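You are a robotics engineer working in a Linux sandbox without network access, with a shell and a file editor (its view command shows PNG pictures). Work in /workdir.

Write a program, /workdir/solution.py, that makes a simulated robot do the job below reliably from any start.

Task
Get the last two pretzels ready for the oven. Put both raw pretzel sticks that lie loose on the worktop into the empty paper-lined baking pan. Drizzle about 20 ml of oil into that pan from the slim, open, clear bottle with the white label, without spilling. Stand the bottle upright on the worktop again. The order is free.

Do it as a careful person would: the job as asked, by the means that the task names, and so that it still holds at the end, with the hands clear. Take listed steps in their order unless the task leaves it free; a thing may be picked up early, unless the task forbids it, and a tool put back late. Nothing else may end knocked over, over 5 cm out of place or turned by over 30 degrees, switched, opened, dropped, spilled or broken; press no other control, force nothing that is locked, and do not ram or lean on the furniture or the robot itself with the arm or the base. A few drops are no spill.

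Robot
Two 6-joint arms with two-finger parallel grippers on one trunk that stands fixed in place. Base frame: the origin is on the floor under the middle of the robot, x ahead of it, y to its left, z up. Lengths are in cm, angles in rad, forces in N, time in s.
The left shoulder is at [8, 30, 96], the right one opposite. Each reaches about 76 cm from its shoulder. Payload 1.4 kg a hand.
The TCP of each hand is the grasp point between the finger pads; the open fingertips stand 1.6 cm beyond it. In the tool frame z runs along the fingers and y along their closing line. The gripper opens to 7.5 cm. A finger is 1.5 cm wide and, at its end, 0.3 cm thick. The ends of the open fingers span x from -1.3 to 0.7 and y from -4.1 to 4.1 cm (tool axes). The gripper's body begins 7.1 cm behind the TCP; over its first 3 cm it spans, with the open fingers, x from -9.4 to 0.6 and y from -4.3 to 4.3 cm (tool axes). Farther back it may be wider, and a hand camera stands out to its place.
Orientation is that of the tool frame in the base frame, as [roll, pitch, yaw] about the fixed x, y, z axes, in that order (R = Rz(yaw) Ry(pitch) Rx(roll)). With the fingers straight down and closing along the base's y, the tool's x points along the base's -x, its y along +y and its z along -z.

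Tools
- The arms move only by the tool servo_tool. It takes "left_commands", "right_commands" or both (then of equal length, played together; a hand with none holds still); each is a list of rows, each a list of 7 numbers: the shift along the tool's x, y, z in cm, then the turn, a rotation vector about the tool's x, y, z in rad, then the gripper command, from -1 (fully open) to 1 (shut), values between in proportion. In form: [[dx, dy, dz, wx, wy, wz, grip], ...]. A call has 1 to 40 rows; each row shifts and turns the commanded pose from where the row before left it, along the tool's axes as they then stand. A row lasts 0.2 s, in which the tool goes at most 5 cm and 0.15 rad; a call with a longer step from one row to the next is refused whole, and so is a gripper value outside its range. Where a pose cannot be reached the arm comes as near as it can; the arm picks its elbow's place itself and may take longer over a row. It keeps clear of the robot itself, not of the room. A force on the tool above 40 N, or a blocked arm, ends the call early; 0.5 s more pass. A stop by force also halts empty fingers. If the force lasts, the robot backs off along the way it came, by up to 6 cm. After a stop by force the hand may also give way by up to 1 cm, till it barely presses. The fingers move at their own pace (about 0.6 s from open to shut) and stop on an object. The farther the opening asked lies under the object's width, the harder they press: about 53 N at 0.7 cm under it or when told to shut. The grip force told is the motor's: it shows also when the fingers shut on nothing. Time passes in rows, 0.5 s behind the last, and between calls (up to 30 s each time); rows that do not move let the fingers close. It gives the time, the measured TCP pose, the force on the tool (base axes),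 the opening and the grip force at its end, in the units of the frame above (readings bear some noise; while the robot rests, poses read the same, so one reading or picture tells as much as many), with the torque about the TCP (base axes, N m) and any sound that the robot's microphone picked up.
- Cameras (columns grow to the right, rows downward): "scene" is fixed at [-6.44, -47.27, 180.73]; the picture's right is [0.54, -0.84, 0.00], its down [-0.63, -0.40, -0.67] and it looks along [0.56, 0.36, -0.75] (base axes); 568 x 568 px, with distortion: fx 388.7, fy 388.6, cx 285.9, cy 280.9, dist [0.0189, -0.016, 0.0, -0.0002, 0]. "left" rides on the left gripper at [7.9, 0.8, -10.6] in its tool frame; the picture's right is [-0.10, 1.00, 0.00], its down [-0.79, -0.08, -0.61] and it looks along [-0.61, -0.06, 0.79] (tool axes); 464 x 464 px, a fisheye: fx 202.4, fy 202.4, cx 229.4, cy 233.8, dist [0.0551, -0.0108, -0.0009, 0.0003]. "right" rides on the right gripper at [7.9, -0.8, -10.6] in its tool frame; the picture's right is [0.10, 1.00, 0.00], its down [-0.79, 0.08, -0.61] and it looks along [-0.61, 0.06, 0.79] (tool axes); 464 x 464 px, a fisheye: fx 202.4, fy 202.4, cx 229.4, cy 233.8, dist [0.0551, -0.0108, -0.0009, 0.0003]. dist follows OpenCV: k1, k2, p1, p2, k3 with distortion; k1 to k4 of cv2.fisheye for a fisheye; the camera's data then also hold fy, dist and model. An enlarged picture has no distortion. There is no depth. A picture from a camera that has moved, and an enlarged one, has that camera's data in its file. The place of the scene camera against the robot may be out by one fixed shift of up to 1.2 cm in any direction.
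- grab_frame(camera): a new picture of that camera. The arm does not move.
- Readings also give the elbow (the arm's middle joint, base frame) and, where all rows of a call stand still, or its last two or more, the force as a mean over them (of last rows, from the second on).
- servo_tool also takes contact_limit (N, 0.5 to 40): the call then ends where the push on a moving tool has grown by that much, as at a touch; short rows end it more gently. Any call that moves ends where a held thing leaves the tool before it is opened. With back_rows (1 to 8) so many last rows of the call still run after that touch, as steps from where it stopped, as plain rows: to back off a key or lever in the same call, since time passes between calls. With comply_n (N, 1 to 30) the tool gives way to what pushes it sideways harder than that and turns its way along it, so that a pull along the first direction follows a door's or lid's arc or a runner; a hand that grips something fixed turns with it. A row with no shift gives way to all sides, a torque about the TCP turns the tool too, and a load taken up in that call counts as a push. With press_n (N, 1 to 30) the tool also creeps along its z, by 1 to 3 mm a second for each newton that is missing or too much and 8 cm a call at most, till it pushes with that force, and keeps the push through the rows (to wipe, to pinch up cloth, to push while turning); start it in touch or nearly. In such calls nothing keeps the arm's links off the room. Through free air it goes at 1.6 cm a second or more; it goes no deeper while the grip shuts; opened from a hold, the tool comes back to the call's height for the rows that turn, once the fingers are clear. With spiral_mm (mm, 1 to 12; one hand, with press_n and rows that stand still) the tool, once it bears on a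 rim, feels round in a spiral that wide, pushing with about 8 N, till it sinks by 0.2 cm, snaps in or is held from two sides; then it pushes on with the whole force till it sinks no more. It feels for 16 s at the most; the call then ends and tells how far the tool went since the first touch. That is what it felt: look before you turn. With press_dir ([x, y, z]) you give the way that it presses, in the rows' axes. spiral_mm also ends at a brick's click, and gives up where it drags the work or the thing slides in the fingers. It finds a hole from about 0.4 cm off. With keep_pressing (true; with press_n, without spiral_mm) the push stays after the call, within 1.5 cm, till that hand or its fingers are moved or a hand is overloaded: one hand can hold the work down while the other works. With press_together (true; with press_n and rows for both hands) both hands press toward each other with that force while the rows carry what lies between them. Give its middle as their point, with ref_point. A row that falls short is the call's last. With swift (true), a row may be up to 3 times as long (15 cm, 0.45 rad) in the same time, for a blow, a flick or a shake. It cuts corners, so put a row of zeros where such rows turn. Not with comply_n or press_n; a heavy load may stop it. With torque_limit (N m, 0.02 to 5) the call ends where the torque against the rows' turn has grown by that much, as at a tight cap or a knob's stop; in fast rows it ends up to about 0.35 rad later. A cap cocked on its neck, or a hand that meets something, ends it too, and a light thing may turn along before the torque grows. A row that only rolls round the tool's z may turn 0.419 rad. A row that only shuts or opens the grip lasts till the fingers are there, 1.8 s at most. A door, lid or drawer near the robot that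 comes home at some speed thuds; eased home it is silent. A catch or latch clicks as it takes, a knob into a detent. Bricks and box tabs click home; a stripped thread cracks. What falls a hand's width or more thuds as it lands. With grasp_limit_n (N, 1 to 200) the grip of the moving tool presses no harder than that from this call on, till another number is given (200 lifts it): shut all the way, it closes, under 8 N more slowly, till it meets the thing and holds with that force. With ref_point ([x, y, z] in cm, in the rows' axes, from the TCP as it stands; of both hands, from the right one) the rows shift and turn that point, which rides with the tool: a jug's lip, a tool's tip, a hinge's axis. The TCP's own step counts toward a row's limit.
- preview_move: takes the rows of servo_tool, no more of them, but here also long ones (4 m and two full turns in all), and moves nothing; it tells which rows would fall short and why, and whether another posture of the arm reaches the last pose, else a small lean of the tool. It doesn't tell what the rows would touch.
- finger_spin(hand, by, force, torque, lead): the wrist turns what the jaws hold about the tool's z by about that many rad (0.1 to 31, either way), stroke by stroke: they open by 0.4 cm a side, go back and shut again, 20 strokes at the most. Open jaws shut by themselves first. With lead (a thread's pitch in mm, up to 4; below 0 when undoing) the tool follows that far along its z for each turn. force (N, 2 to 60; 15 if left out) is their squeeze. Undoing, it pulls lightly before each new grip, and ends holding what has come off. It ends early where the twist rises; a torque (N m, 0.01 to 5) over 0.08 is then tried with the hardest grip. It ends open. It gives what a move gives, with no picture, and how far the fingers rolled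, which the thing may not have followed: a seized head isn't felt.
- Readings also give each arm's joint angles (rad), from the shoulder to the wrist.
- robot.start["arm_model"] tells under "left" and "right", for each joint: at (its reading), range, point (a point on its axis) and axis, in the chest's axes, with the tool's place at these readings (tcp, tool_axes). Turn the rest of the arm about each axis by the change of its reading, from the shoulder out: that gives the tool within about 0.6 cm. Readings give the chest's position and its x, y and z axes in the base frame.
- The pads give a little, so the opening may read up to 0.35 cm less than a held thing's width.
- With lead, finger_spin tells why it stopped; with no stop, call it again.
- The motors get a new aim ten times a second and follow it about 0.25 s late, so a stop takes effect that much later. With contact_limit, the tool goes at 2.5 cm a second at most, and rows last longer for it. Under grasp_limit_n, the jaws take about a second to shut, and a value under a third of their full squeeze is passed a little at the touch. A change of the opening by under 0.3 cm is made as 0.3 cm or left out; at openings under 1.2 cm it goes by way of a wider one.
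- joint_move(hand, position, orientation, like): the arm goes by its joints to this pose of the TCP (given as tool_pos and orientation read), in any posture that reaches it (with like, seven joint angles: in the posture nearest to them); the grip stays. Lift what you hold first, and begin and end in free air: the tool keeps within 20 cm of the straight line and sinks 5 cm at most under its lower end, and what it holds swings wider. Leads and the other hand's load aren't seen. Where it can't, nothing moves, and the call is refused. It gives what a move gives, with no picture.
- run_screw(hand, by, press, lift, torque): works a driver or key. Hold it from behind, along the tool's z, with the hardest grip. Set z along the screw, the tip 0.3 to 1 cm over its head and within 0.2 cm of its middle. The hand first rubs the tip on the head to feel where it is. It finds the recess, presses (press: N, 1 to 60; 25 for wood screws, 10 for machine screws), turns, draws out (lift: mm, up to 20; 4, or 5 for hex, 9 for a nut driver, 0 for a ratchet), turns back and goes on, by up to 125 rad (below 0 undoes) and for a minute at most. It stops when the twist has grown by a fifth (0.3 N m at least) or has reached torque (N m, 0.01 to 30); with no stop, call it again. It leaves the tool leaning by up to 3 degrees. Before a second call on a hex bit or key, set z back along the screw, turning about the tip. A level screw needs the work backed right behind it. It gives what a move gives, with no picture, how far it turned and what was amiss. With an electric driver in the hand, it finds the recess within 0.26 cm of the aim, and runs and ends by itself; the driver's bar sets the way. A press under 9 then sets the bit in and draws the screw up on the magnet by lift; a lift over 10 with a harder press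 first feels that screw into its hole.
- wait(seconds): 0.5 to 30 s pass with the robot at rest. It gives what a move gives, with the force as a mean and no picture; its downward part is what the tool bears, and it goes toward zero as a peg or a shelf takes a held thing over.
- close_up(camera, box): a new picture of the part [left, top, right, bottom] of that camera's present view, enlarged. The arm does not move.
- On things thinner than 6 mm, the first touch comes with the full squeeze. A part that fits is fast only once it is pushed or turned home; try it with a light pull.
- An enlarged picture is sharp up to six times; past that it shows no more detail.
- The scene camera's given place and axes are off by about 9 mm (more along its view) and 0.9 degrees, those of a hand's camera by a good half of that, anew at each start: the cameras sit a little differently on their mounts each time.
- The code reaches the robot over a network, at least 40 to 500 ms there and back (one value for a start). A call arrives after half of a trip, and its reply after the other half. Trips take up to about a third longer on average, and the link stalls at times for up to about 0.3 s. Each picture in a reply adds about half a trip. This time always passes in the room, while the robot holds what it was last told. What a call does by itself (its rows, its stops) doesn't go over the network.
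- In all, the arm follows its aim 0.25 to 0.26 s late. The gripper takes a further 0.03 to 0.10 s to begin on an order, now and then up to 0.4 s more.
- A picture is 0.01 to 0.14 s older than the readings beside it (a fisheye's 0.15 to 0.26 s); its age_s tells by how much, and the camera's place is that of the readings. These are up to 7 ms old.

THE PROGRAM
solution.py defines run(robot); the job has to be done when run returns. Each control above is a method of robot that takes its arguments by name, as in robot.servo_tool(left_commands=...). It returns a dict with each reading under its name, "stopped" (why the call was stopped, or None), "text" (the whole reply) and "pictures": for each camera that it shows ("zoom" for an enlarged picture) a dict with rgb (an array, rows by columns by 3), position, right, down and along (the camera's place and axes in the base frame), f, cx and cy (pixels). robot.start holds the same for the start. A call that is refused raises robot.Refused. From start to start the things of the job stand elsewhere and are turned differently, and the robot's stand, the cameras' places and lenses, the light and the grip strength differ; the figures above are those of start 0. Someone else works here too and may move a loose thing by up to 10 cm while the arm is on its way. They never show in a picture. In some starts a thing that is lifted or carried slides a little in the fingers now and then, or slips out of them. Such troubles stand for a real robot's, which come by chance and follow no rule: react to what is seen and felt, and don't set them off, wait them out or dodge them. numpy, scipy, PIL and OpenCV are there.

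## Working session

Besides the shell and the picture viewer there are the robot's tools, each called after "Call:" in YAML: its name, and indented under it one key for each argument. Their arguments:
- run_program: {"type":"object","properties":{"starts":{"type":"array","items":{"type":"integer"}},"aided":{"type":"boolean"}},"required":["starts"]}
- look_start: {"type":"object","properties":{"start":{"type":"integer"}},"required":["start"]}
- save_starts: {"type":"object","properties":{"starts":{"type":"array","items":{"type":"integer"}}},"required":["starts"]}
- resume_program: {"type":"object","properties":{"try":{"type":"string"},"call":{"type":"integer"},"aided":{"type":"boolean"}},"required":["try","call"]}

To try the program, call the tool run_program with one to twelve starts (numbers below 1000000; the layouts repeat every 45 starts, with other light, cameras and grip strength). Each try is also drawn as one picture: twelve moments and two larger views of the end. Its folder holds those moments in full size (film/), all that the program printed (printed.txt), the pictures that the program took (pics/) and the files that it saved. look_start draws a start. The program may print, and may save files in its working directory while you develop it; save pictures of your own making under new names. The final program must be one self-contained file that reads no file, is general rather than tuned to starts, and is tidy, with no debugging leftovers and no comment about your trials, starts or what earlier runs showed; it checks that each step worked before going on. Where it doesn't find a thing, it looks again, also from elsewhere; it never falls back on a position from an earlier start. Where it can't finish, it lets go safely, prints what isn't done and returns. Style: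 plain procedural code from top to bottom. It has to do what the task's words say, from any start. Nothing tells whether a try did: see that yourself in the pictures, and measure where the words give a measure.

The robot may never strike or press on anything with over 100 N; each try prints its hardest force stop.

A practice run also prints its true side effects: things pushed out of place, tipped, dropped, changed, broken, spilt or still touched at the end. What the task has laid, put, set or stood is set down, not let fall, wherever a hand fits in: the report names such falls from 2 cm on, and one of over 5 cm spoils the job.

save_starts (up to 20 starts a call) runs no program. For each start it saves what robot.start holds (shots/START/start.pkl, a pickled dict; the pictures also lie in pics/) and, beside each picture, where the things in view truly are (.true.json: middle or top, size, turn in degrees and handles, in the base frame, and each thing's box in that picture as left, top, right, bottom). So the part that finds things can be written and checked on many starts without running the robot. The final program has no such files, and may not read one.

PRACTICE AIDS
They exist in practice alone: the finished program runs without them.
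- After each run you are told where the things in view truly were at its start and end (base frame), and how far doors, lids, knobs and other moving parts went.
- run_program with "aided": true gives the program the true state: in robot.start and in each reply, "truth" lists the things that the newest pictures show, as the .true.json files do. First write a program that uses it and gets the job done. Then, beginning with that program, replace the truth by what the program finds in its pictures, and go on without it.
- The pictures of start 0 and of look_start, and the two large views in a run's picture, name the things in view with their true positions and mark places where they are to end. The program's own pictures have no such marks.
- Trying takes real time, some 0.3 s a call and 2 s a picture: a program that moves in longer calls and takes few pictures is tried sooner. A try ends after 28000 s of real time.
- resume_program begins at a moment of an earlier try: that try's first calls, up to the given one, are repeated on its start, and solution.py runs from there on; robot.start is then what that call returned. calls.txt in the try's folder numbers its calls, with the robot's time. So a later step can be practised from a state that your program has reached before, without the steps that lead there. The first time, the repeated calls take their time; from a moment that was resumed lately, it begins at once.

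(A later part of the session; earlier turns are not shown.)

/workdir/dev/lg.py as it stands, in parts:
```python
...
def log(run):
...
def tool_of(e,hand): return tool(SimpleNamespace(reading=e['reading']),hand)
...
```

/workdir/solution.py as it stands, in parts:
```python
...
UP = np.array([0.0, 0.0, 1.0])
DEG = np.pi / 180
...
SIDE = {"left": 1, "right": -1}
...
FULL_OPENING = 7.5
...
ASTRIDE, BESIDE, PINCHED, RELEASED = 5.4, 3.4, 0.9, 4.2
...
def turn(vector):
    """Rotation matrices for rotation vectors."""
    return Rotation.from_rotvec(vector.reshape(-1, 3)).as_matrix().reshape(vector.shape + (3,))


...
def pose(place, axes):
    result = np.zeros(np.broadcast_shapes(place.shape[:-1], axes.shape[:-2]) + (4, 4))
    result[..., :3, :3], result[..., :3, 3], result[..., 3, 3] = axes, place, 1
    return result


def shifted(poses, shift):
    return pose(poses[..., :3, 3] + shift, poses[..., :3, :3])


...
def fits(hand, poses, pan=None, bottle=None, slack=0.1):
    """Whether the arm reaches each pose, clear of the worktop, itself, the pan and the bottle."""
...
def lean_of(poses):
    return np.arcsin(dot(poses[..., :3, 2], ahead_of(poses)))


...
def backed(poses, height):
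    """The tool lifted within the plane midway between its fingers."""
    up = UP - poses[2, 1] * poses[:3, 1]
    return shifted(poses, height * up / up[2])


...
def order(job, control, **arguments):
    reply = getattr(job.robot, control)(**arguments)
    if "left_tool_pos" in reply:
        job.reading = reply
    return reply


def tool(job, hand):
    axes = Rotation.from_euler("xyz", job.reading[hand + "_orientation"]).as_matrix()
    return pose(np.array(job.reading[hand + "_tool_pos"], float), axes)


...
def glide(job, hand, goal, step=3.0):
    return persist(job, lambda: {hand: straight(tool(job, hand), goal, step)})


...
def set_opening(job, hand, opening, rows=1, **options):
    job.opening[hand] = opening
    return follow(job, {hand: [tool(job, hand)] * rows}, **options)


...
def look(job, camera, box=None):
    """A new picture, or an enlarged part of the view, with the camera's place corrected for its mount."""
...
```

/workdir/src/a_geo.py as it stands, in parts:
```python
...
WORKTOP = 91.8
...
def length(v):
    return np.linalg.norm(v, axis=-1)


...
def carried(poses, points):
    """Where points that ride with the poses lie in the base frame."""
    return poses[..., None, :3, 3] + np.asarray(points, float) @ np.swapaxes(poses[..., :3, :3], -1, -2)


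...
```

View /tmp/m.png

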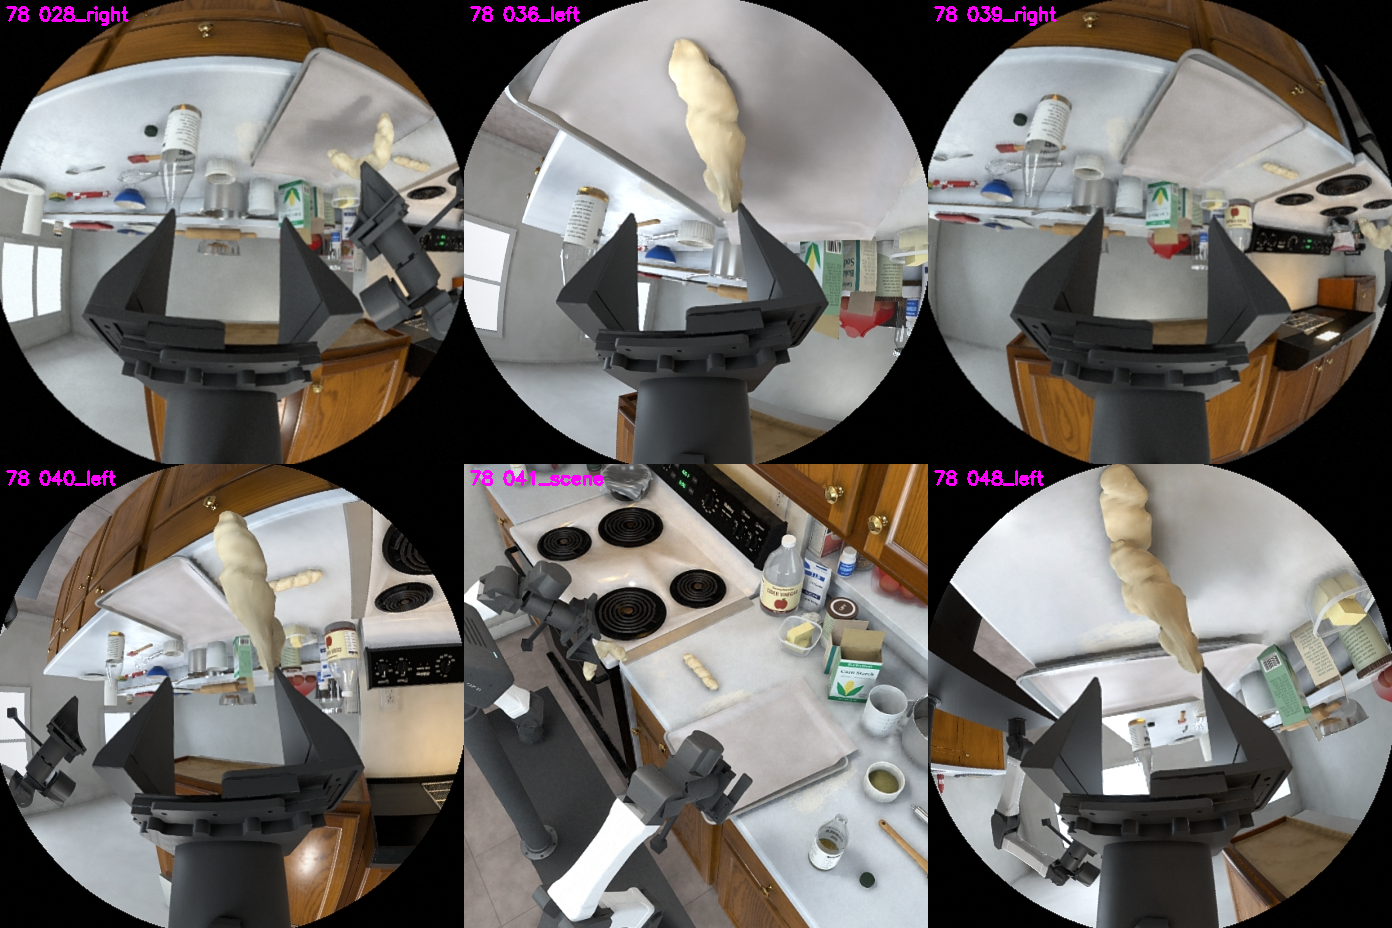

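```bash
cd /workdir/dev && cat > s1.py <<'EOF'
from lg import *
for run in sorted(d.split('/')[-2] for pat in sys.argv[1:] for d in glob.glob('/workdir/runs/%s/log.pkl'%pat)):
    L=[e for e in log(run) if e['f']=='order']; out=[]
    for i,e in enumerate(L):
        k=e['k']
        if k.get('grasp_limit_n')==200 and 'put_down' in e['by']+L[i-1]['by']:
            hand='left' if 'left_commands' in k else 'right'; T0=tool_of(e,hand); s=[]
            for x in L[i-1:i+3]:
                S=[t for t in x['r'].get('truth',[]) if t['name']=='pretzel stick']
                if S: t=min(S,key=lambda t:length(T0[:3,3]-t['centre'])); s.append(t['top_z']-WORKTOP)
            out.append(s)
    bad=[s for s in out if len(s)==4 and (s[2]>3.9 or s[3]>3.9)]
    if bad: print(run,np.array(bad).tolist() and [np.round(b,1).tolist() for b in bad])
    globals().setdefault('ALL',[]).extend(s for s in out if len(s)==4)
A=np.array(ALL); print(len(A),np.percentile(A,[10,50,90],axis=0))
EOF
python3 s1.py '01[3-8]_start*'; python3 - <<'EOF'
from lg import *
for run in sorted(d.split('/')[-2] for d in glob.glob('/workdir/runs/01[5-8]_start*/log.pkl')):
    last={}
    for e in log(run):
        if e['f']!='order': continue
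        for t in e['r'].get('truth',[]):
            n=t['name']
            if n in('pretzel stick','parchment sheet','oil bottle') or 'centre' not in t: continue
            c=np.array(t['centre'])
            if n in last and length(c-last[n])>0.25:
                T=tool_of(e,'right'); print(run,e['n'],n,e['by'],c-last[n],c,'cam',carried(T,[[7.9,-.8,-10.6]])[0]-[0,0,WORKTOP])
            if n not in last or length(c-last[n])>0.25: last[n]=c
EOF
```

```text
015_start56 [[4.5, 4.0, 4.1, 3.1]]
015_start58 [[3.9, 3.5, 4.2, 3.3]]
015_start59 [[3.7, 4.0, 3.9, 3.9]]
015_start63 [[4.5, 4.5, 4.1, 3.9], [3.8, 4.0, 3.9, 3.9]]
015_start64 [[4.8, 4.8, 5.0, 3.8]]
016_start58 [[4.8, 4.2, 4.0, 3.0]]
016_start66 [[5.9, 4.4, 5.6, 3.3]]
016_start72 [[5.5, 4.5, 4.2, 4.0]]
017_start63 [[4.4, 4.4, 4.4, 4.4]]
017_start64 [[5.2, 5.3, 5.3, 3.4], [6.1, 5.4, 3.9, 3.6]]
017_start67 [[4.2, 3.6, 4.3, 3.4]]
017_start68 [[5.3, 4.7, 5.0, 3.3]]
017_start69 [[5.1, 4.4, 4.2, 4.1]]
017_start70 [[5.2, 4.3, 4.1, 4.0]]
017_start71 [[5.6, 5.0, 4.6, 3.3], [6.3, 4.6, 4.0, 3.9]]
017_start73 [[4.3, 4.1, 4.8, 3.9]]
017_start77 [[5.7, 4.5, 4.0, 3.8]]
018_start109 [[4.7, 4.1, 4.4, 3.9]]
018_start78 [[5.1, 4.0, 4.6, 7.2], [5.6, 5.0, 4.4, 3.3]]
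018_start79 [[6.2, 4.3, 4.2, 4.0], [6.5, 4.2, 3.9, 3.8]]
018_start80 [[4.5, 4.6, 4.6, 3.0]]
018_start81 [[6.5, 6.0, 5.5, 3.4], [7.0, 5.5, 5.3, 3.3]]
018_start82 [[5.8, 4.4, 5.3, 3.7]]
018_start84 [[5.6, 4.4, 4.1, 3.4]]
018_start89 [[5.1, 5.2, 5.1, 5.0]]
95 [[3.6 3.3 3.2 3.1]
 [4.5 3.8 3.5 3.4]
 [6.2 4.9 4.6 3.9]]
015_start47 8 butter piece ['line_up', 'travel', 'persist', 'follow'] [1.8 0.7 3. ] [79.1 17.6 96.7] cam [ 14.8 -30.1  28.5]
015_start47 8 butter piece ['line_up', 'travel', 'persist', 'follow'] [ 1.1  0.8 -3.1] [80.2 18.4 93.6] cam [ 14.8 -30.1  28.5]
015_start47 9 butter piece ['lay_sticks', 'move_stick', 'line_up', 'look'] [-2.9 -1.5  0.1] [77.3 16.9 93.7] cam [ 14.8 -30.1  28.5]
015_start47 9 butter piece ['lay_sticks', 'move_stick', 'line_up', 'look'] [1.8 0.7 3. ] [79.1 17.6 96.7] cam [ 14.8 -30.1  28.5]
015_start47 9 butter piece ['lay_sticks', 'move_stick', 'line_up', 'look'] [ 1.1  0.8 -3.1] [80.2 18.4 93.6] cam [ 14.8 -30.1  28.5]
015_start47 10 butter piece ['line_up', 'glide', 'persist', 'follow'] [-2.9 -1.5  0.1] [77.3 16.9 93.7] cam [ 14.8 -30.1  28.6]
015_start47 10 butter piece ['line_up', 'glide', 'persist', 'follow'] [1.8 0.7 3. ] [79.1 17.6 96.7] cam [ 14.8 -30.1  28.6]
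015_start47 10 butter piece ['line_up', 'glide', 'persist', 'follow'] [ 1.1  0.8 -3.1] [80.2 18.4 93.6] cam [ 14.8 -30.1  28.6]
015_start47 11 butter piece ['lay_sticks', 'move_stick', 'line_up', 'look'] [-2.9 -1.5  0.1] [77.3 16.9 93.7] cam [ 14.8 -30.1  28.6]
015_start47 11 butter piece ['lay_sticks', 'move_stick', 'line_up', 'look'] [1.8 0.7 3. ] [79.1 17.6 96.7] cam [ 14.8 -30.1  28.6]
015_start47 11 butter piece ['lay_sticks', 'move_stick', 'line_up', 'look'] [ 1.1  0.8 -3.1] [80.2 18.4 93.6] cam [ 14.8 -30.1  28.6]
015_start47 12 butter piece ['pick_stick', 'glide', 'persist', 'follow'] [-2.9 -1.5  0.1] [77.3 16.9 93.7] cam [ 14.8 -30.1  28.6]
015_start47 12 butter piece ['pick_stick', 'glide', 'persist', 'follow'] [1.8 0.7 3. ] [79.1 17.6 96.7] cam [ 14.8 -30.1  28.6]
015_start47 12 butter piece ['pick_stick', 'glide', 'persist', 'follow'] [ 1.1  0.8 -3.1] [80.2 18.4 93.6] cam [ 14.8 -30.1  28.6]
015_start47 13 butter piece ['feel_worktop', 'glide', 'persist', 'follow'] [-2.9 -1.5  0.1] [77.3 16.9 93.7] cam [ 14.8 -30.1  28.6]
015_start47 13 butter piece ['feel_worktop', 'glide', 'persist', 'follow'] [1.8 0.7 3. ] [79.1 17.6 96.7] cam [ 14.8 -30.1  28.6]
015_start47 13 butter piece ['feel_worktop', 'glide', 'persist', 'follow'] [ 1.1  0.8 -3.1] [80.2 18.4 93.6] cam [ 14.8 -30.1  28.6]
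015_start47 14 butter piece ['pick_stick', 'feel_worktop', 'touch_down', 'follow'] [-2.9 -1.5  0.1] [77.3 16.9 93.7] cam [ 14.8 -30.1  28.6]
015_start47 14 butter piece ['pick_stick', 'feel_worktop', 'touch_down', 'follow'] [1.8 0.7 3. ] [79.1 17.6 96.7] cam [ 14.8 -30.1  28.6]
015_start47 14 butter piece ['pick_stick', 'feel_worktop', 'touch_down', 'follow'] [ 1.1  0.8 -3.1] [80.2 18.4 93.6] cam [ 14.8 -30.1  28.6]
015_start47 15 butter piece ['pick_stick', 'glide', 'persist', 'follow'] [-2.9 -1.5  0.1] [77.3 16.9 93.7] cam [ 14.8 -30.1  28.6]
015_start47 15 butter piece ['pick_stick', 'glide', 'persist', 'follow'] [1.8 0.7 3. ] [79.1 17.6 96.7] cam [ 14.8 -30.1  28.6]
015_start47 15 butter piece ['pick_stick', 'glide', 'persist', 'follow'] [ 1.1  0.8 -3.1] [80.2 18.4 93.6] cam [ 14.8 -30.1  28.6]
015_start47 16 butter piece ['feel_worktop', 'glide', 'persist', 'follow'] [-2.9 -1.5  0.1] [77.3 16.9 93.7] cam [ 14.8 -30.1  28.6]
015_start47 16 butter piece ['feel_worktop', 'glide', 'persist', 'follow'] [1.8 0.7 3. ] [79.1 17.6 96.7] cam [ 14.8 -30.1  28.6]
015_start47 16 butter piece ['feel_worktop', 'glide', 'persist', 'follow'] [ 1.1  0.8 -3.1] [80.2 18.4 93.6] cam [ 14.8 -30.1  28.6]
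015_start47 17 butter piece ['pick_stick', 'feel_worktop', 'touch_down', 'follow'] [-2.9 -1.5  0.1] [77.3 16.9 93.7] cam [ 14.8 -30.1  28.6]
015_start47 17 butter piece ['pick_stick', 'feel_worktop', 'touch_down', 'follow'] [1.8 0.7 3. ] [79.1 17.6 96.7] cam [ 14.8 -30.1  28.6]
015_start47 17 butter piece ['pick_stick', 'feel_worktop', 'touch_down', 'follow'] [ 1.1  0.8 -3.1] [80.2 18.4 93.6] cam [ 14.8 -30.1  28.6]
015_start47 18 butter piece ['lay_sticks', 'move_stick', 'pick_stick', 'follow'] [-2.9 -1.5  0.1] [77.3 16.9 93.7] cam [ 14.8 -30.1  28.6]
015_start47 18 butter piece ['lay_sticks', 'move_stick', 'pick_stick', 'follow'] [1.8 0.7 3. ] [79.1 17.6 96.7] cam [ 14.8 -30.1  28.6]
015_start47 18 butter piece ['lay_sticks', 'move_stick', 'pick_stick', 'follow'] [ 1.1  0.8 -3.1] [80.2 18.4 93.6] cam [ 14.8 -30.1  28.6]
015_start47 19 butter piece ['carry_stick', 'ferry', 'persist', 'follow'] [-2.9 -1.5  0.1] [77.3 16.9 93.7] cam [ 14.8 -30.1  28.6]
015_start47 19 butter piece ['carry_stick', 'ferry', 'persist', 'follow'] [1.8 0.7 3. ] [79.1 17.6 96.7] cam [ 14.8 -30.1  28.6]
015_start47 20 butter piece ['move_stick', 'carry_stick', 'check_pan', 'look'] [-1.8 -0.7 -3. ] [77.3 16.9 93.7] cam [ 14.8 -30.1  28.6]
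015_start47 20 butter piece ['move_stick', 'carry_stick', 'check_pan', 'look'] [1.8 0.7 3. ] [79.1 17.6 96.7] cam [ 14.8 -30.1  28.6]
015_start47 21 butter piece ['put_down', 'glide', 'persist', 'follow'] [-1.8 -0.7 -3. ] [77.3 16.9 93.7] cam [ 14.8 -30.1  28.6]
015_start47 33 butter piece ['line_up', 'travel', 'persist', 'follow'] [1.8 0.7 3. ] [79.1 17.6 96.7] cam [ 14.9 -30.   28.5]
015_start47 33 butter piece ['line_up', 'travel', 'persist', 'follow'] [ 1.1  0.8 -3.1] [80.2 18.4 93.6] cam [ 14.9 -30.   28.5]
015_start47 34 butter piece ['lay_sticks', 'move_stick', 'line_up', 'look'] [-2.9 -1.5  0.1] [77.3 16.9 93.7] cam [ 14.9 -30.   28.5]
015_start47 34 butter piece ['lay_sticks', 'move_stick', 'line_up', 'look'] [1.8 0.7 3. ] [79.1 17.6 96.7] cam [ 14.9 -30.   28.5]
015_start47 34 butter piece ['lay_sticks', 'move_stick', 'line_up', 'look'] [ 1.1  0.8 -3.1] [80.2 18.4 93.6] cam [ 14.9 -30.   28.5]
015_start47 35 butter piece ['line_up', 'glide', 'persist', 'follow'] [-2.9 -1.5  0.1] [77.3 16.9 93.7] cam [ 14.9 -30.   28.5]
015_start47 35 butter piece ['line_up', 'glide', 'persist', 'follow'] [1.8 0.7 3. ] [79.1 17.6 96.7] cam [ 14.9 -30.   28.5]
015_start47 35 butter piece ['line_up', 'glide', 'persist', 'follow'] [ 1.1  0.8 -3.1] [80.2 18.4 93.6] cam [ 14.9 -30.   28.5]
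015_start47 36 butter piece ['lay_sticks', 'move_stick', 'line_up', 'look'] [-2.9 -1.5  0.1] [77.3 16.9 93.7] cam [ 14.9 -30.   28.5]
015_start47 36 butter piece ['lay_sticks', 'move_stick', 'line_up', 'look'] [1.8 0.7 3. ] [79.1 17.6 96.7] cam [ 14.9 -30.   28.5]
015_start47 36 butter piece ['lay_sticks', 'move_stick', 'line_up', 'look'] [ 1.1  0.8 -3.1] [80.2 18.4 93.6] cam [ 14.9 -30.   28.5]
015_start47 37 butter piece ['pick_stick', 'glide', 'persist', 'follow'] [-2.9 -1.5  0.1] [77.3 16.9 93.7] cam [ 14.9 -30.   28.5]
015_start47 37 butter piece ['pick_stick', 'glide', 'persist', 'follow'] [1.8 0.7 3. ] [79.1 17.6 96.7] cam [ 14.9 -30.   28.5]
015_start47 37 butter piece ['pick_stick', 'glide', 'persist', 'follow'] [ 1.1  0.8 -3.1] [80.2 18.4 93.6] cam [ 14.9 -30.   28.5]
015_start47 38 butter piece ['feel_worktop', 'glide', 'persist', 'follow'] [-2.9 -1.5  0.1] [77.3 16.9 93.7] cam [ 14.9 -30.   28.5]
015_start47 38 butter piece ['feel_worktop', 'glide', 'persist', 'follow'] [1.8 0.7 3. ] [79.1 17.6 96.7] cam [ 14.9 -30.   28.5]
015_start47 38 butter piece ['feel_worktop', 'glide', 'persist', 'follow'] [ 1.1  0.8 -3.1] [80.2 18.4 93.6] cam [ 14.9 -30.   28.5]
015_start47 39 butter piece ['pick_stick', 'feel_worktop', 'touch_down', 'follow'] [-2.9 -1.5  0.1] [77.3 16.9 93.7] cam [ 14.9 -30.   28.5]
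015_start47 39 butter piece ['pick_stick', 'feel_worktop', 'touch_down', 'follow'] [1.8 0.7 3. ] [79.1 17.6 96.7] cam [ 14.9 -30.   28.5]
015_start47 39 butter piece ['pick_stick', 'feel_worktop', 'touch_down', 'follow'] [ 1.1  0.8 -3.1] [80.2 18.4 93.6] cam [ 14.9 -30.   28.5]
015_start47 40 butter piece ['pick_stick', 'glide', 'persist', 'follow'] [-2.9 -1.5  0.1] [77.3 16.9 93.7] cam [ 14.9 -30.   28.5]
015_start47 40 butter piece ['pick_stick', 'glide', 'persist', 'follow'] [1.8 0.7 3. ] [79.1 17.6 96.7] cam [ 14.9 -30.   28.5]
015_start47 40 butter piece ['pick_stick', 'glide', 'persist', 'follow'] [ 1.1  0.8 -3.1] [80.2 18.4 93.6] cam [ 14.9 -30.   28.5]
015_start47 41 butter piece ['feel_worktop', 'glide', 'persist', 'follow'] [-2.9 -1.5  0.1] [77.3 16.9 93.7] cam [ 14.9 -30.   28.5]
015_start47 41 butter piece ['feel_worktop', 'glide', 'persist', 'follow'] [1.8 0.7 3. ] [79.1 17.6 96.7] cam [ 14.9 -30.   28.5]
015_start47 41 butter piece ['feel_worktop', 'glide', 'persist', 'follow'] [ 1.1  0.8 -3.1] [80.2 18.4 93.6] cam [ 14.9 -30.   28.5]
015_start47 42 butter piece ['pick_stick', 'feel_worktop', 'touch_down', 'follow'] [-2.9 -1.5  0.1] [77.3 16.9 93.7] cam [ 14.9 -30.   28.5]
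015_start47 42 butter piece ['pick_stick', 'feel_worktop', 'touch_down', 'follow'] [1.8 0.7 3. ] [79.1 17.6 96.7] cam [ 14.9 -30.   28.5]
015_start47 42 butter piece ['pick_stick', 'feel_worktop', 'touch_down', 'follow'] [ 1.1  0.8 -3.1] [80.2 18.4 93.6] cam [ 14.9 -30.   28.5]
015_start47 43 butter piece ['lay_sticks', 'move_stick', 'pick_stick', 'follow'] [-2.9 -1.5  0.1] [77.3 16.9 93.7] cam [ 14.9 -30.   28.5]
015_start47 43 butter piece ['lay_sticks', 'move_stick', 'pick_stick', 'follow'] [1.8 0.7 3. ] [79.1 17.6 96.7] cam [ 14.9 -30.   28.5]
015_start47 43 butter piece ['lay_sticks', 'move_stick', 'pick_stick', 'follow'] [ 1.1  0.8 -3.1] [80.2 18.4 93.6] cam [ 14.9 -30.   28.5]
015_start56 8 butter piece ['line_up', 'travel', 'persist', 'follow'] [1.8 0.7 3. ] [79.1 17.6 96.7] cam [ 14.7 -29.6  28.5]
015_start56 8 butter piece ['line_up', 'travel', 'persist', 'follow'] [ 1.1  0.8 -3.1] [80.2 18.4 93.6] cam [ 14.7 -29.6  28.5]
015_start56 9 butter piece ['lay_sticks', 'move_stick', 'line_up', 'look'] [-2.9 -1.5  0.1] [77.3 16.9 93.7] cam [ 14.7 -29.6  28.5]
015_start56 9 butter piece ['lay_sticks', 'move_stick', 'line_up', 'look'] [1.8 0.7 3. ] [79.1 17.6 96.7] cam [ 14.7 -29.6  28.5]
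015_start56 9 butter piece ['lay_sticks', 'move_stick', 'line_up', 'look'] [ 1.1  0.8 -3.1] [80.2 18.4 93.6] cam [ 14.7 -29.6  28.5]
015_start56 10 butter piece ['line_up', 'glide', 'persist', 'follow'] [-2.9 -1.5  0.1] [77.3 16.9 93.7] cam [ 14.7 -29.6  28.5]
015_start56 10 butter piece ['line_up', 'glide', 'persist', 'follow'] [1.8 0.7 3. ] [79.1 17.6 96.7] cam [ 14.7 -29.6  28.5]
015_start56 10 butter piece ['line_up', 'glide', 'persist', 'follow'] [ 1.1  0.8 -3.1] [80.2 18.4 93.6] cam [ 14.7 -29.6  28.5]
015_start56 11 butter piece ['lay_sticks', 'move_stick', 'line_up', 'look'] [-2.9 -1.5  0.1] [77.3 16.9 93.7] cam [ 14.7 -29.6  28.5]
015_start56 11 butter piece ['lay_sticks', 'move_stick', 'line_up', 'look'] [1.8 0.7 3. ] [79.1 17.6 96.7] cam [ 14.7 -29.6  28.5]
015_start56 11 butter piece ['lay_sticks', 'move_stick', 'line_up', 'look'] [ 1.1  0.8 -3.1] [80.2 18.4 93.6] cam [ 14.7 -29.6  28.5]
015_start56 12 butter piece ['pick_stick', 'glide', 'persist', 'follow'] [-2.9 -1.5  0.1] [77.3 16.9 93.7] cam [ 14.7 -29.6  28.5]
015_start56 12 butter piece ['pick_stick', 'glide', 'persist', 'follow'] [1.8 0.7 3. ] [79.1 17.6 96.7] cam [ 14.7 -29.6  28.5]
015_start56 12 butter piece ['pick_stick', 'glide', 'persist', 'follow'] [ 1.1  0.8 -3.1] [80.2 18.4 93.6] cam [ 14.7 -29.6  28.5]
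015_start56 13 butter piece ['feel_worktop', 'glide', 'persist', 'follow'] [-2.9 -1.5  0.1] [77.3 16.9 93.7] cam [ 14.7 -29.6  28.5]
015_start56 13 butter piece ['feel_worktop', 'glide', 'persist', 'follow'] [1.8 0.7 3. ] [79.1 17.6 96.7] cam [ 14.7 -29.6  28.5]
015_start56 13 butter piece ['feel_worktop', 'glide', 'persist', 'follow'] [ 1.1  0.8 -3.1] [80.2 18.4 93.6] cam [ 14.7 -29.6  28.5]
015_start56 14 butter piece ['pick_stick', 'feel_worktop', 'touch_down', 'follow'] [-2.9 -1.5  0.1] [77.3 16.9 93.7] cam [ 14.7 -29.6  28.5]
015_start56 14 butter piece ['pick_stick', 'feel_worktop', 'touch_down', 'follow'] [1.8 0.7 3. ] [79.1 17.6 96.7] cam [ 14.7 -29.6  28.5]
015_start56 14 butter piece ['pick_stick', 'feel_worktop', 'touch_down', 'follow'] [ 1.1  0.8 -3.1] [80.2 18.4 93.6] cam [ 14.7 -29.6  28.5]
015_start56 15 butter piece ['pick_stick', 'glide', 'persist', 'follow'] [-2.9 -1.5  0.1] [77.3 16.9 93.7] cam [ 14.7 -29.6  28.5]
015_start56 15 butter piece ['pick_stick', 'glide', 'persist', 'follow'] [1.8 0.7 3. ] [79.1 17.6 96.7] cam [ 14.7 -29.6  28.5]
015_start56 15 butter piece ['pick_stick', 'glide', 'persist', 'follow'] [ 1.1  0.8 -3.1] [80.2 18.4 93.6] cam [ 14.7 -29.6  28.5]
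015_start56 16 butter piece ['feel_worktop', 'glide', 'persist', 'follow'] [-2.9 -1.5  0.1] [77.3 16.9 93.7] cam [ 14.7 -29.6  28.5]
015_start56 16 butter piece ['feel_worktop', 'glide', 'persist', 'follow'] [1.8 0.7 3. ] [79.1 17.6 96.7] cam [ 14.7 -29.6  28.5]
015_start56 16 butter piece ['feel_worktop', 'glide', 'persist', 'follow'] [ 1.1  0.8 -3.1] [80.2 18.4 93.6] cam [ 14.7 -29.6  28.5]
015_start56 17 butter piece ['pick_stick', 'feel_worktop', 'touch_down', 'follow'] [-2.9 -1.5  0.1] [77.3 16.9 93.7] cam [ 14.7 -29.6  28.5]
015_start56 17 butter piece ['pick_stick', 'feel_worktop', 'touch_down', 'follow'] [1.8 0.7 3. ] [79.1 17.6 96.7] cam [ 14.7 -29.6  28.5]
015_start56 17 butter piece ['pick_stick', 'feel_worktop', 'touch_down', 'follow'] [ 1.1  0.8 -3.1] [80.2 18.4 93.6] cam [ 14.7 -29.6  28.5]
015_start56 18 butter piece ['lay_sticks', 'move_stick', 'pick_stick', 'follow'] [-2.9 -1.5  0.1] [77.3 16.9 93.7] cam [ 14.7 -29.6  28.5]
015_start56 18 butter piece ['lay_sticks', 'move_stick', 'pick_stick', 'follow'] [1.8 0.7 3. ] [79.1 17.6 96.7] cam [ 14.7 -29.6  28.5]
015_start56 18 butter piece ['lay_sticks', 'move_stick', 'pick_stick', 'follow'] [ 1.1  0.8 -3.1] [80.2 18.4 93.6] cam [ 14.7 -29.6  28.5]
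015_start56 19 butter piece ['carry_stick', 'ferry', 'persist', 'follow'] [-2.9 -1.5  0.1] [77.3 16.9 93.7] cam [ 14.7 -29.6  28.5]
015_start56 19 butter piece ['carry_stick', 'ferry', 'persist', 'follow'] [1.8 0.7 3. ] [79.1 17.6 96.7] cam [ 14.7 -29.6  28.5]
015_start56 20 butter piece ['move_stick', 'carry_stick', 'check_pan', 'look'] [-1.8 -0.7 -3. ] [77.3 16.9 93.7] cam [ 14.7 -29.6  28.5]
015_start56 20 butter piece ['move_stick', 'carry_stick', 'check_pan', 'look'] [1.8 0.7 3. ] [79.1 17.6 96.7] cam [ 14.7 -29.6  28.5]
< truncated lines 134-4171 >
...5 butter piece ['pick_stick', 'glide', 'persist', 'follow'] [-2.9 -1.5  0.1] [82.3  1.9 93.7] cam [53.9 -3.3  7.7]
018_start88 45 butter piece ['pick_stick', 'glide', 'persist', 'follow'] [1.8 0.7 3. ] [84.1  2.6 96.7] cam [53.9 -3.3  7.7]
018_start88 45 butter piece ['pick_stick', 'glide', 'persist', 'follow'] [ 1.1  0.8 -3.1] [85.2  3.4 93.6] cam [53.9 -3.3  7.7]
018_start88 46 butter piece ['feel_worktop', 'glide', 'persist', 'follow'] [-2.9 -1.5  0.1] [82.3  1.9 93.7] cam [54.5 -3.7  7.2]
018_start88 46 butter piece ['feel_worktop', 'glide', 'persist', 'follow'] [1.8 0.7 3. ] [84.1  2.6 96.7] cam [54.5 -3.7  7.2]
018_start88 46 butter piece ['feel_worktop', 'glide', 'persist', 'follow'] [ 1.1  0.8 -3.1] [85.2  3.4 93.6] cam [54.5 -3.7  7.2]
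018_start88 47 butter piece ['pick_stick', 'feel_worktop', 'touch_down', 'follow'] [-2.9 -1.5  0.1] [82.3  1.9 93.7] cam [55.9 -3.7  3.9]
018_start88 47 butter piece ['pick_stick', 'feel_worktop', 'touch_down', 'follow'] [1.8 0.7 3. ] [84.1  2.6 96.7] cam [55.9 -3.7  3.9]
018_start88 47 butter piece ['pick_stick', 'feel_worktop', 'touch_down', 'follow'] [ 1.1  0.8 -3.1] [85.2  3.4 93.6] cam [55.9 -3.7  3.9]
018_start88 48 butter piece ['pick_stick', 'glide', 'persist', 'follow'] [-2.9 -1.5  0.1] [82.3  1.9 93.7] cam [55.6 -3.8  4.1]
018_start88 48 butter piece ['pick_stick', 'glide', 'persist', 'follow'] [1.8 0.7 3. ] [84.1  2.6 96.7] cam [55.6 -3.8  4.1]
018_start88 48 butter piece ['pick_stick', 'glide', 'persist', 'follow'] [ 1.1  0.8 -3.1] [85.2  3.4 93.6] cam [55.6 -3.8  4.1]
018_start88 49 butter piece ['feel_worktop', 'glide', 'persist', 'follow'] [-2.9 -1.5  0.1] [82.3  1.9 93.7] cam [55.3 -3.8  4. ]
018_start88 49 butter piece ['feel_worktop', 'glide', 'persist', 'follow'] [1.8 0.7 3. ] [84.1  2.6 96.7] cam [55.3 -3.8  4. ]
018_start88 49 butter piece ['feel_worktop', 'glide', 'persist', 'follow'] [ 1.1  0.8 -3.1] [85.2  3.4 93.6] cam [55.3 -3.8  4. ]
018_start88 50 butter piece ['pick_stick', 'feel_worktop', 'touch_down', 'follow'] [-2.9 -1.5  0.1] [82.3  1.9 93.7] cam [55.7 -3.7  3.6]
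018_start88 50 butter piece ['pick_stick', 'feel_worktop', 'touch_down', 'follow'] [1.8 0.7 3. ] [84.1  2.6 96.7] cam [55.7 -3.7  3.6]
018_start88 50 butter piece ['pick_stick', 'feel_worktop', 'touch_down', 'follow'] [ 1.1  0.8 -3.1] [85.2  3.4 93.6] cam [55.7 -3.7  3.6]
018_start88 51 butter piece ['lay_sticks', 'move_stick', 'pick_stick', 'follow'] [-2.9 -1.5  0.1] [82.3  1.9 93.7] cam [55.9 -3.6  3.3]
018_start88 51 butter piece ['lay_sticks', 'move_stick', 'pick_stick', 'follow'] [1.8 0.7 3. ] [84.1  2.6 96.7] cam [55.9 -3.6  3.3]
018_start88 51 butter piece ['lay_sticks', 'move_stick', 'pick_stick', 'follow'] [ 1.1  0.8 -3.1] [85.2  3.4 93.6] cam [55.9 -3.6  3.3]
018_start89 10 butter piece ['line_up', 'travel', 'persist', 'follow'] [1.8 0.7 3. ] [79.1 17.6 96.7] cam [ 14.8 -30.3  28.5]
018_start89 10 butter piece ['line_up', 'travel', 'persist', 'follow'] [ 1.1  0.8 -3.1] [80.2 18.4 93.6] cam [ 14.8 -30.3  28.5]
018_start89 11 butter piece ['lay_sticks', 'move_stick', 'line_up', 'look'] [-2.9 -1.5  0.1] [77.3 16.9 93.7] cam [ 14.8 -30.3  28.5]
018_start89 11 butter piece ['lay_sticks', 'move_stick', 'line_up', 'look'] [1.8 0.7 3. ] [79.1 17.6 96.7] cam [ 14.8 -30.3  28.5]
018_start89 11 butter piece ['lay_sticks', 'move_stick', 'line_up', 'look'] [ 1.1  0.8 -3.1] [80.2 18.4 93.6] cam [ 14.8 -30.3  28.5]
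018_start89 12 butter piece ['line_up', 'travel', 'persist', 'follow'] [-2.9 -1.5  0.1] [77.3 16.9 93.7] cam [ 14.8 -30.3  28.5]
018_start89 12 butter piece ['line_up', 'travel', 'persist', 'follow'] [1.8 0.7 3. ] [79.1 17.6 96.7] cam [ 14.8 -30.3  28.5]
018_start89 12 butter piece ['line_up', 'travel', 'persist', 'follow'] [ 1.1  0.8 -3.1] [80.2 18.4 93.6] cam [ 14.8 -30.3  28.5]
018_start89 13 butter piece ['lay_sticks', 'move_stick', 'line_up', 'look'] [-2.9 -1.5  0.1] [77.3 16.9 93.7] cam [ 14.8 -30.3  28.5]
018_start89 13 butter piece ['lay_sticks', 'move_stick', 'line_up', 'look'] [1.8 0.7 3. ] [79.1 17.6 96.7] cam [ 14.8 -30.3  28.5]
018_start89 13 butter piece ['lay_sticks', 'move_stick', 'line_up', 'look'] [ 1.1  0.8 -3.1] [80.2 18.4 93.6] cam [ 14.8 -30.3  28.5]
018_start89 14 butter piece ['line_up', 'glide', 'persist', 'follow'] [-2.9 -1.5  0.1] [77.3 16.9 93.7] cam [ 14.8 -30.3  28.5]
018_start89 14 butter piece ['line_up', 'glide', 'persist', 'follow'] [1.8 0.7 3. ] [79.1 17.6 96.7] cam [ 14.8 -30.3  28.5]
018_start89 14 butter piece ['line_up', 'glide', 'persist', 'follow'] [ 1.1  0.8 -3.1] [80.2 18.4 93.6] cam [ 14.8 -30.3  28.5]
018_start89 15 butter piece ['lay_sticks', 'move_stick', 'line_up', 'look'] [-2.9 -1.5  0.1] [77.3 16.9 93.7] cam [ 14.8 -30.3  28.5]
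018_start89 15 butter piece ['lay_sticks', 'move_stick', 'line_up', 'look'] [1.8 0.7 3. ] [79.1 17.6 96.7] cam [ 14.8 -30.3  28.5]
018_start89 15 butter piece ['lay_sticks', 'move_stick', 'line_up', 'look'] [ 1.1  0.8 -3.1] [80.2 18.4 93.6] cam [ 14.8 -30.3  28.5]
018_start89 16 butter piece ['pick_stick', 'glide', 'persist', 'follow'] [-2.9 -1.5  0.1] [77.3 16.9 93.7] cam [ 14.8 -30.3  28.5]
018_start89 16 butter piece ['pick_stick', 'glide', 'persist', 'follow'] [1.8 0.7 3. ] [79.1 17.6 96.7] cam [ 14.8 -30.3  28.5]
018_start89 16 butter piece ['pick_stick', 'glide', 'persist', 'follow'] [ 1.1  0.8 -3.1] [80.2 18.4 93.6] cam [ 14.8 -30.3  28.5]
018_start89 17 butter piece ['feel_worktop', 'glide', 'persist', 'follow'] [-2.9 -1.5  0.1] [77.3 16.9 93.7] cam [ 14.8 -30.3  28.5]
018_start89 17 butter piece ['feel_worktop', 'glide', 'persist', 'follow'] [1.8 0.7 3. ] [79.1 17.6 96.7] cam [ 14.8 -30.3  28.5]
018_start89 17 butter piece ['feel_worktop', 'glide', 'persist', 'follow'] [ 1.1  0.8 -3.1] [80.2 18.4 93.6] cam [ 14.8 -30.3  28.5]
018_start89 18 butter piece ['pick_stick', 'feel_worktop', 'touch_down', 'follow'] [-2.9 -1.5  0.1] [77.3 16.9 93.7] cam [ 14.8 -30.3  28.5]
018_start89 18 butter piece ['pick_stick', 'feel_worktop', 'touch_down', 'follow'] [1.8 0.7 3. ] [79.1 17.6 96.7] cam [ 14.8 -30.3  28.5]
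018_start89 18 butter piece ['pick_stick', 'feel_worktop', 'touch_down', 'follow'] [ 1.1  0.8 -3.1] [80.2 18.4 93.6] cam [ 14.8 -30.3  28.5]
018_start89 19 butter piece ['pick_stick', 'glide', 'persist', 'follow'] [-2.9 -1.5  0.1] [77.3 16.9 93.7] cam [ 14.8 -30.3  28.4]
018_start89 19 butter piece ['pick_stick', 'glide', 'persist', 'follow'] [1.8 0.7 3. ] [79.1 17.6 96.7] cam [ 14.8 -30.3  28.4]
018_start89 19 butter piece ['pick_stick', 'glide', 'persist', 'follow'] [ 1.1  0.8 -3.1] [80.2 18.4 93.6] cam [ 14.8 -30.3  28.4]
018_start89 20 butter piece ['feel_worktop', 'glide', 'persist', 'follow'] [-2.9 -1.5  0.1] [77.3 16.9 93.7] cam [ 14.8 -30.3  28.4]
018_start89 20 butter piece ['feel_worktop', 'glide', 'persist', 'follow'] [1.8 0.7 3. ] [79.1 17.6 96.7] cam [ 14.8 -30.3  28.4]
018_start89 20 butter piece ['feel_worktop', 'glide', 'persist', 'follow'] [ 1.1  0.8 -3.1] [80.2 18.4 93.6] cam [ 14.8 -30.3  28.4]
018_start89 21 butter piece ['pick_stick', 'feel_worktop', 'touch_down', 'follow'] [-2.9 -1.5  0.1] [77.3 16.9 93.7] cam [ 14.8 -30.3  28.4]
018_start89 21 butter piece ['pick_stick', 'feel_worktop', 'touch_down', 'follow'] [1.8 0.7 3. ] [79.1 17.6 96.7] cam [ 14.8 -30.3  28.4]
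018_start89 21 butter piece ['pick_stick', 'feel_worktop', 'touch_down', 'follow'] [ 1.1  0.8 -3.1] [80.2 18.4 93.6] cam [ 14.8 -30.3  28.4]
018_start89 22 butter piece ['lay_sticks', 'move_stick', 'pick_stick', 'follow'] [-2.9 -1.5  0.1] [77.3 16.9 93.7] cam [ 14.8 -30.3  28.4]
018_start89 22 butter piece ['lay_sticks', 'move_stick', 'pick_stick', 'follow'] [1.8 0.7 3. ] [79.1 17.6 96.7] cam [ 14.8 -30.3  28.4]
018_start89 22 butter piece ['lay_sticks', 'move_stick', 'pick_stick', 'follow'] [ 1.1  0.8 -3.1] [80.2 18.4 93.6] cam [ 14.8 -30.3  28.4]
018_start89 23 butter piece ['carry_stick', 'ferry', 'persist', 'follow'] [-2.9 -1.5  0.1] [77.3 16.9 93.7] cam [ 14.8 -30.3  28.4]
018_start89 23 butter piece ['carry_stick', 'ferry', 'persist', 'follow'] [1.8 0.7 3. ] [79.1 17.6 96.7] cam [ 14.8 -30.3  28.4]
018_start89 24 butter piece ['move_stick', 'carry_stick', 'check_pan', 'look'] [-1.8 -0.7 -3. ] [77.3 16.9 93.7] cam [ 14.8 -30.3  28.4]
018_start89 24 butter piece ['move_stick', 'carry_stick', 'check_pan', 'look'] [1.8 0.7 3. ] [79.1 17.6 96.7] cam [ 14.8 -30.3  28.4]
018_start89 25 butter piece ['move_stick', 'carry_stick', 'check_pan', 'look'] [-1.8 -0.7 -3. ] [77.3 16.9 93.7] cam [ 14.8 -30.3  28.4]
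018_start89 25 butter piece ['move_stick', 'carry_stick', 'check_pan', 'look'] [1.8 0.7 3. ] [79.1 17.6 96.7] cam [ 14.8 -30.3  28.4]
018_start89 26 butter piece ['move_stick', 'carry_stick', 'check_pan', 'look'] [-1.8 -0.7 -3. ] [77.3 16.9 93.7] cam [ 14.8 -30.3  28.4]
018_start89 26 butter piece ['move_stick', 'carry_stick', 'check_pan', 'look'] [1.8 0.7 3. ] [79.1 17.6 96.7] cam [ 14.8 -30.3  28.4]
018_start89 27 butter piece ['carry_stick', 'ferry', 'persist', 'follow'] [-1.8 -0.7 -3. ] [77.3 16.9 93.7] cam [ 14.8 -30.3  28.5]
018_start89 27 butter piece ['carry_stick', 'ferry', 'persist', 'follow'] [1.8 0.7 3. ] [79.1 17.6 96.7] cam [ 14.8 -30.3  28.5]
018_start89 32 butter piece ['carry_stick', 'ferry', 'persist', 'follow'] [-1.8 -0.7 -3. ] [77.3 16.9 93.7] cam [ 14.8 -30.3  28.5]
018_start89 48 butter piece ['line_up', 'travel', 'persist', 'follow'] [1.8 0.7 3. ] [79.1 17.6 96.7] cam [ 14.5 -32.2  28.5]
018_start89 48 butter piece ['line_up', 'travel', 'persist', 'follow'] [ 1.1  0.8 -3.1] [80.2 18.4 93.6] cam [ 14.5 -32.2  28.5]
018_start89 49 butter piece ['lay_sticks', 'move_stick', 'line_up', 'look'] [-2.9 -1.5  0.1] [77.3 16.9 93.7] cam [ 14.5 -32.2  28.5]
018_start89 49 butter piece ['lay_sticks', 'move_stick', 'line_up', 'look'] [1.8 0.7 3. ] [79.1 17.6 96.7] cam [ 14.5 -32.2  28.5]
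018_start89 49 butter piece ['lay_sticks', 'move_stick', 'line_up', 'look'] [ 1.1  0.8 -3.1] [80.2 18.4 93.6] cam [ 14.5 -32.2  28.5]
018_start89 50 butter piece ['line_up', 'travel', 'persist', 'follow'] [-2.9 -1.5  0.1] [77.3 16.9 93.7] cam [ 14.5 -32.2  28.5]
018_start89 50 butter piece ['line_up', 'travel', 'persist', 'follow'] [1.8 0.7 3. ] [79.1 17.6 96.7] cam [ 14.5 -32.2  28.5]
018_start89 50 butter piece ['line_up', 'travel', 'persist', 'follow'] [ 1.1  0.8 -3.1] [80.2 18.4 93.6] cam [ 14.5 -32.2  28.5]
018_start89 51 butter piece ['lay_sticks', 'move_stick', 'line_up', 'look'] [-2.9 -1.5  0.1] [77.3 16.9 93.7] cam [ 14.5 -32.2  28.5]
018_start89 51 butter piece ['lay_sticks', 'move_stick', 'line_up', 'look'] [1.8 0.7 3. ] [79.1 17.6 96.7] cam [ 14.5 -32.2  28.5]
018_start89 51 butter piece ['lay_sticks', 'move_stick', 'line_up', 'look'] [ 1.1  0.8 -3.1] [80.2 18.4 93.6] cam [ 14.5 -32.2  28.5]
018_start89 52 butter piece ['line_up', 'glide', 'persist', 'follow'] [-2.9 -1.5  0.1] [77.3 16.9 93.7] cam [ 14.5 -32.3  28.5]
018_start89 52 butter piece ['line_up', 'glide', 'persist', 'follow'] [1.8 0.7 3. ] [79.1 17.6 96.7] cam [ 14.5 -32.3  28.5]
018_start89 52 butter piece ['line_up', 'glide', 'persist', 'follow'] [ 1.1  0.8 -3.1] [80.2 18.4 93.6] cam [ 14.5 -32.3  28.5]
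018_start89 53 butter piece ['lay_sticks', 'move_stick', 'line_up', 'look'] [-2.9 -1.5  0.1] [77.3 16.9 93.7] cam [ 14.5 -32.3  28.5]
018_start89 53 butter piece ['lay_sticks', 'move_stick', 'line_up', 'look'] [1.8 0.7 3. ] [79.1 17.6 96.7] cam [ 14.5 -32.3  28.5]
018_start89 53 butter piece ['lay_sticks', 'move_stick', 'line_up', 'look'] [ 1.1  0.8 -3.1] [80.2 18.4 93.6] cam [ 14.5 -32.3  28.5]
018_start89 54 butter piece ['pick_stick', 'glide', 'persist', 'follow'] [-2.9 -1.5  0.1] [77.3 16.9 93.7] cam [ 14.5 -32.3  28.5]
018_start89 54 butter piece ['pick_stick', 'glide', 'persist', 'follow'] [1.8 0.7 3. ] [79.1 17.6 96.7] cam [ 14.5 -32.3  28.5]
018_start89 54 butter piece ['pick_stick', 'glide', 'persist', 'follow'] [ 1.1  0.8 -3.1] [80.2 18.4 93.6] cam [ 14.5 -32.3  28.5]
018_start89 55 butter piece ['feel_worktop', 'glide', 'persist', 'follow'] [-2.9 -1.5  0.1] [77.3 16.9 93.7] cam [ 14.5 -32.3  28.5]
018_start89 55 butter piece ['feel_worktop', 'glide', 'persist', 'follow'] [1.8 0.7 3. ] [79.1 17.6 96.7] cam [ 14.5 -32.3  28.5]
018_start89 55 butter piece ['feel_worktop', 'glide', 'persist', 'follow'] [ 1.1  0.8 -3.1] [80.2 18.4 93.6] cam [ 14.5 -32.3  28.5]
018_start89 56 butter piece ['pick_stick', 'feel_worktop', 'touch_down', 'follow'] [-2.9 -1.5  0.1] [77.3 16.9 93.7] cam [ 14.5 -32.3  28.5]
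018_start89 56 butter piece ['pick_stick', 'feel_worktop', 'touch_down', 'follow'] [1.8 0.7 3. ] [79.1 17.6 96.7] cam [ 14.5 -32.3  28.5]
018_start89 56 butter piece ['pick_stick', 'feel_worktop', 'touch_down', 'follow'] [ 1.1  0.8 -3.1] [80.2 18.4 93.6] cam [ 14.5 -32.3  28.5]
018_start89 57 butter piece ['pick_stick', 'glide', 'persist', 'follow'] [-2.9 -1.5  0.1] [77.3 16.9 93.7] cam [ 14.5 -32.3  28.5]
018_start89 57 butter piece ['pick_stick', 'glide', 'persist', 'follow'] [1.8 0.7 3. ] [79.1 17.6 96.7] cam [ 14.5 -32.3  28.5]
018_start89 57 butter piece ['pick_stick', 'glide', 'persist', 'follow'] [ 1.1  0.8 -3.1] [80.2 18.4 93.6] cam [ 14.5 -32.3  28.5]
018_start89 58 butter piece ['feel_worktop', 'glide', 'persist', 'follow'] [-2.9 -1.5  0.1] [77.3 16.9 93.7] cam [ 14.5 -32.3  28.5]
018_start89 58 butter piece ['feel_worktop', 'glide', 'persist', 'follow'] [1.8 0.7 3. ] [79.1 17.6 96.7] cam [ 14.5 -32.3  28.5]
018_start89 58 butter piece ['feel_worktop', 'glide', 'persist', 'follow'] [ 1.1  0.8 -3.1] [80.2 18.4 93.6] cam [ 14.5 -32.3  28.5]
018_start89 59 butter piece ['pick_stick', 'feel_worktop', 'touch_down', 'follow'] [-2.9 -1.5  0.1] [77.3 16.9 93.7] cam [ 14.5 -32.3  28.5]
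018_start89 59 butter piece ['pick_stick', 'feel_worktop', 'touch_down', 'follow'] [1.8 0.7 3. ] [79.1 17.6 96.7] cam [ 14.5 -32.3  28.5]
018_start89 59 butter piece ['pick_stick', 'feel_worktop', 'touch_down', 'follow'] [ 1.1  0.8 -3.1] [80.2 18.4 93.6] cam [ 14.5 -32.3  28.5]
018_start89 60 butter piece ['lay_sticks', 'move_stick', 'pick_stick', 'follow'] [-2.9 -1.5  0.1] [77.3 16.9 93.7] cam [ 14.5 -32.2  28.5]
018_start89 60 butter piece ['lay_sticks', 'move_stick', 'pick_stick', 'follow'] [1.8 0.7 3. ] [79.1 17.6 96.7] cam [ 14.5 -32.2  28.5]
018_start89 60 butter piece ['lay_sticks', 'move_stick', 'pick_stick', 'follow'] [ 1.1  0.8 -3.1] [80.2 18.4 93.6] cam [ 14.5 -32.2  28.5]
018_start89 62 butter piece ['carry_stick', 'ferry', 'persist', 'follow'] [-2.9 -1.5  0.1] [77.3 16.9 93.7] cam [ 14.5 -32.3  28.5]
018_start89 62 butter piece ['carry_stick', 'ferry', 'persist', 'follow'] [1.8 0.7 3. ] [79.1 17.6 96.7] cam [ 14.5 -32.3  28.5]
018_start89 63 butter piece ['carry_stick', 'ferry', 'persist', 'follow'] [-1.8 -0.7 -3. ] [77.3 16.9 93.7] cam [ 14.5 -32.3  28.5]
018_start89 140 oil bottle cap ['back_away', 'glide', 'persist', 'follow'] [-0.9 -1.4  0. ] [ 46.1 -46.4  92.5] cam [ 46.6 -42.8   2.9]
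018_start89 141 oil bottle cap ['back_away', 'glide', 'persist', 'follow'] [-0.4 -0.5  0. ] [ 45.7 -46.9  92.5] cam [ 42.5 -47.4   8.6]
```

```bash
cd /workdir && cat > dev/xh.py <<'EOF'

def xjob(robot, hand, opening):
    job = SimpleNamespace(robot=robot, reading=robot.start, opening=dict.fromkeys(SIDE, FULL_OPENING), mount={},
                          pan=None, settled=False, laid=[], missed=[], bottle=None, bottle_seen=False, poured=0.0)
    job.opening[hand] = opening
    return job
def say(job, hand, what):
    T = tool(job, hand); tr = job.reading.get('truth', [])
    S = [t for t in tr if t['name'] == 'pretzel stick']; P = [t['centre'][:2] for t in tr if t['name'] == 'parchment sheet']
    t = min(S, key=lambda t: length(T[:3, 3] - t['centre'])) if S else None
    print(what, 'z%.1f l%.0f o%.1f' % (T[2, 3] - WORKTOP, lean_of(T) / DEG, job.reading[hand + '_opening']), t and (t['centre'], round(t['top_z'] - WORKTOP, 1)), P)
def leaned(T, by):
    return pose(T[:3, 3], T[:3, :3] @ turn(np.array([0, -by * DEG, 0])))
EOF
cat > dev/x1.py <<'EOF'
def run(robot):
    h = 'left'; job = xjob(robot, h, PINCHED); look(job, h); say(job, h, 'start')
    set_opening(job, h, RELEASED, 3, grasp_limit_n=200); say(job, h, 'rel')
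    glide(job, h, backed(tool(job, h), 3.0)); say(job, h, 'up3')
    job.opening[h] = FULL_OPENING
    glide(job, h, shifted(tool(job, h), 4 * UP)); say(job, h, 'up7')
    T = tool(job, h)
    for by in (-15, -30, -45):
        G = leaned(T, by); print(fits(h, G, slack=0.02), end=' '); glide(job, h, G); say(job, h, 'lean')
    set_opening(job, h, 0.0, 3); say(job, h, 'shut')
    set_opening(job, h, FULL_OPENING, 3); say(job, h, 'open')
    for k in range(2):
        order(job, 'servo_tool', left_commands=[[0, 0, -3, 0, 0, 0, -1], [0, 0, 3, 0, 0, 0, -1]] * 3); say(job, h, 'shake')
    look(job, h)
EOF
cat src/*.py dev/xh.py dev/x1.py > solution.py
```

```text
(no output)
```

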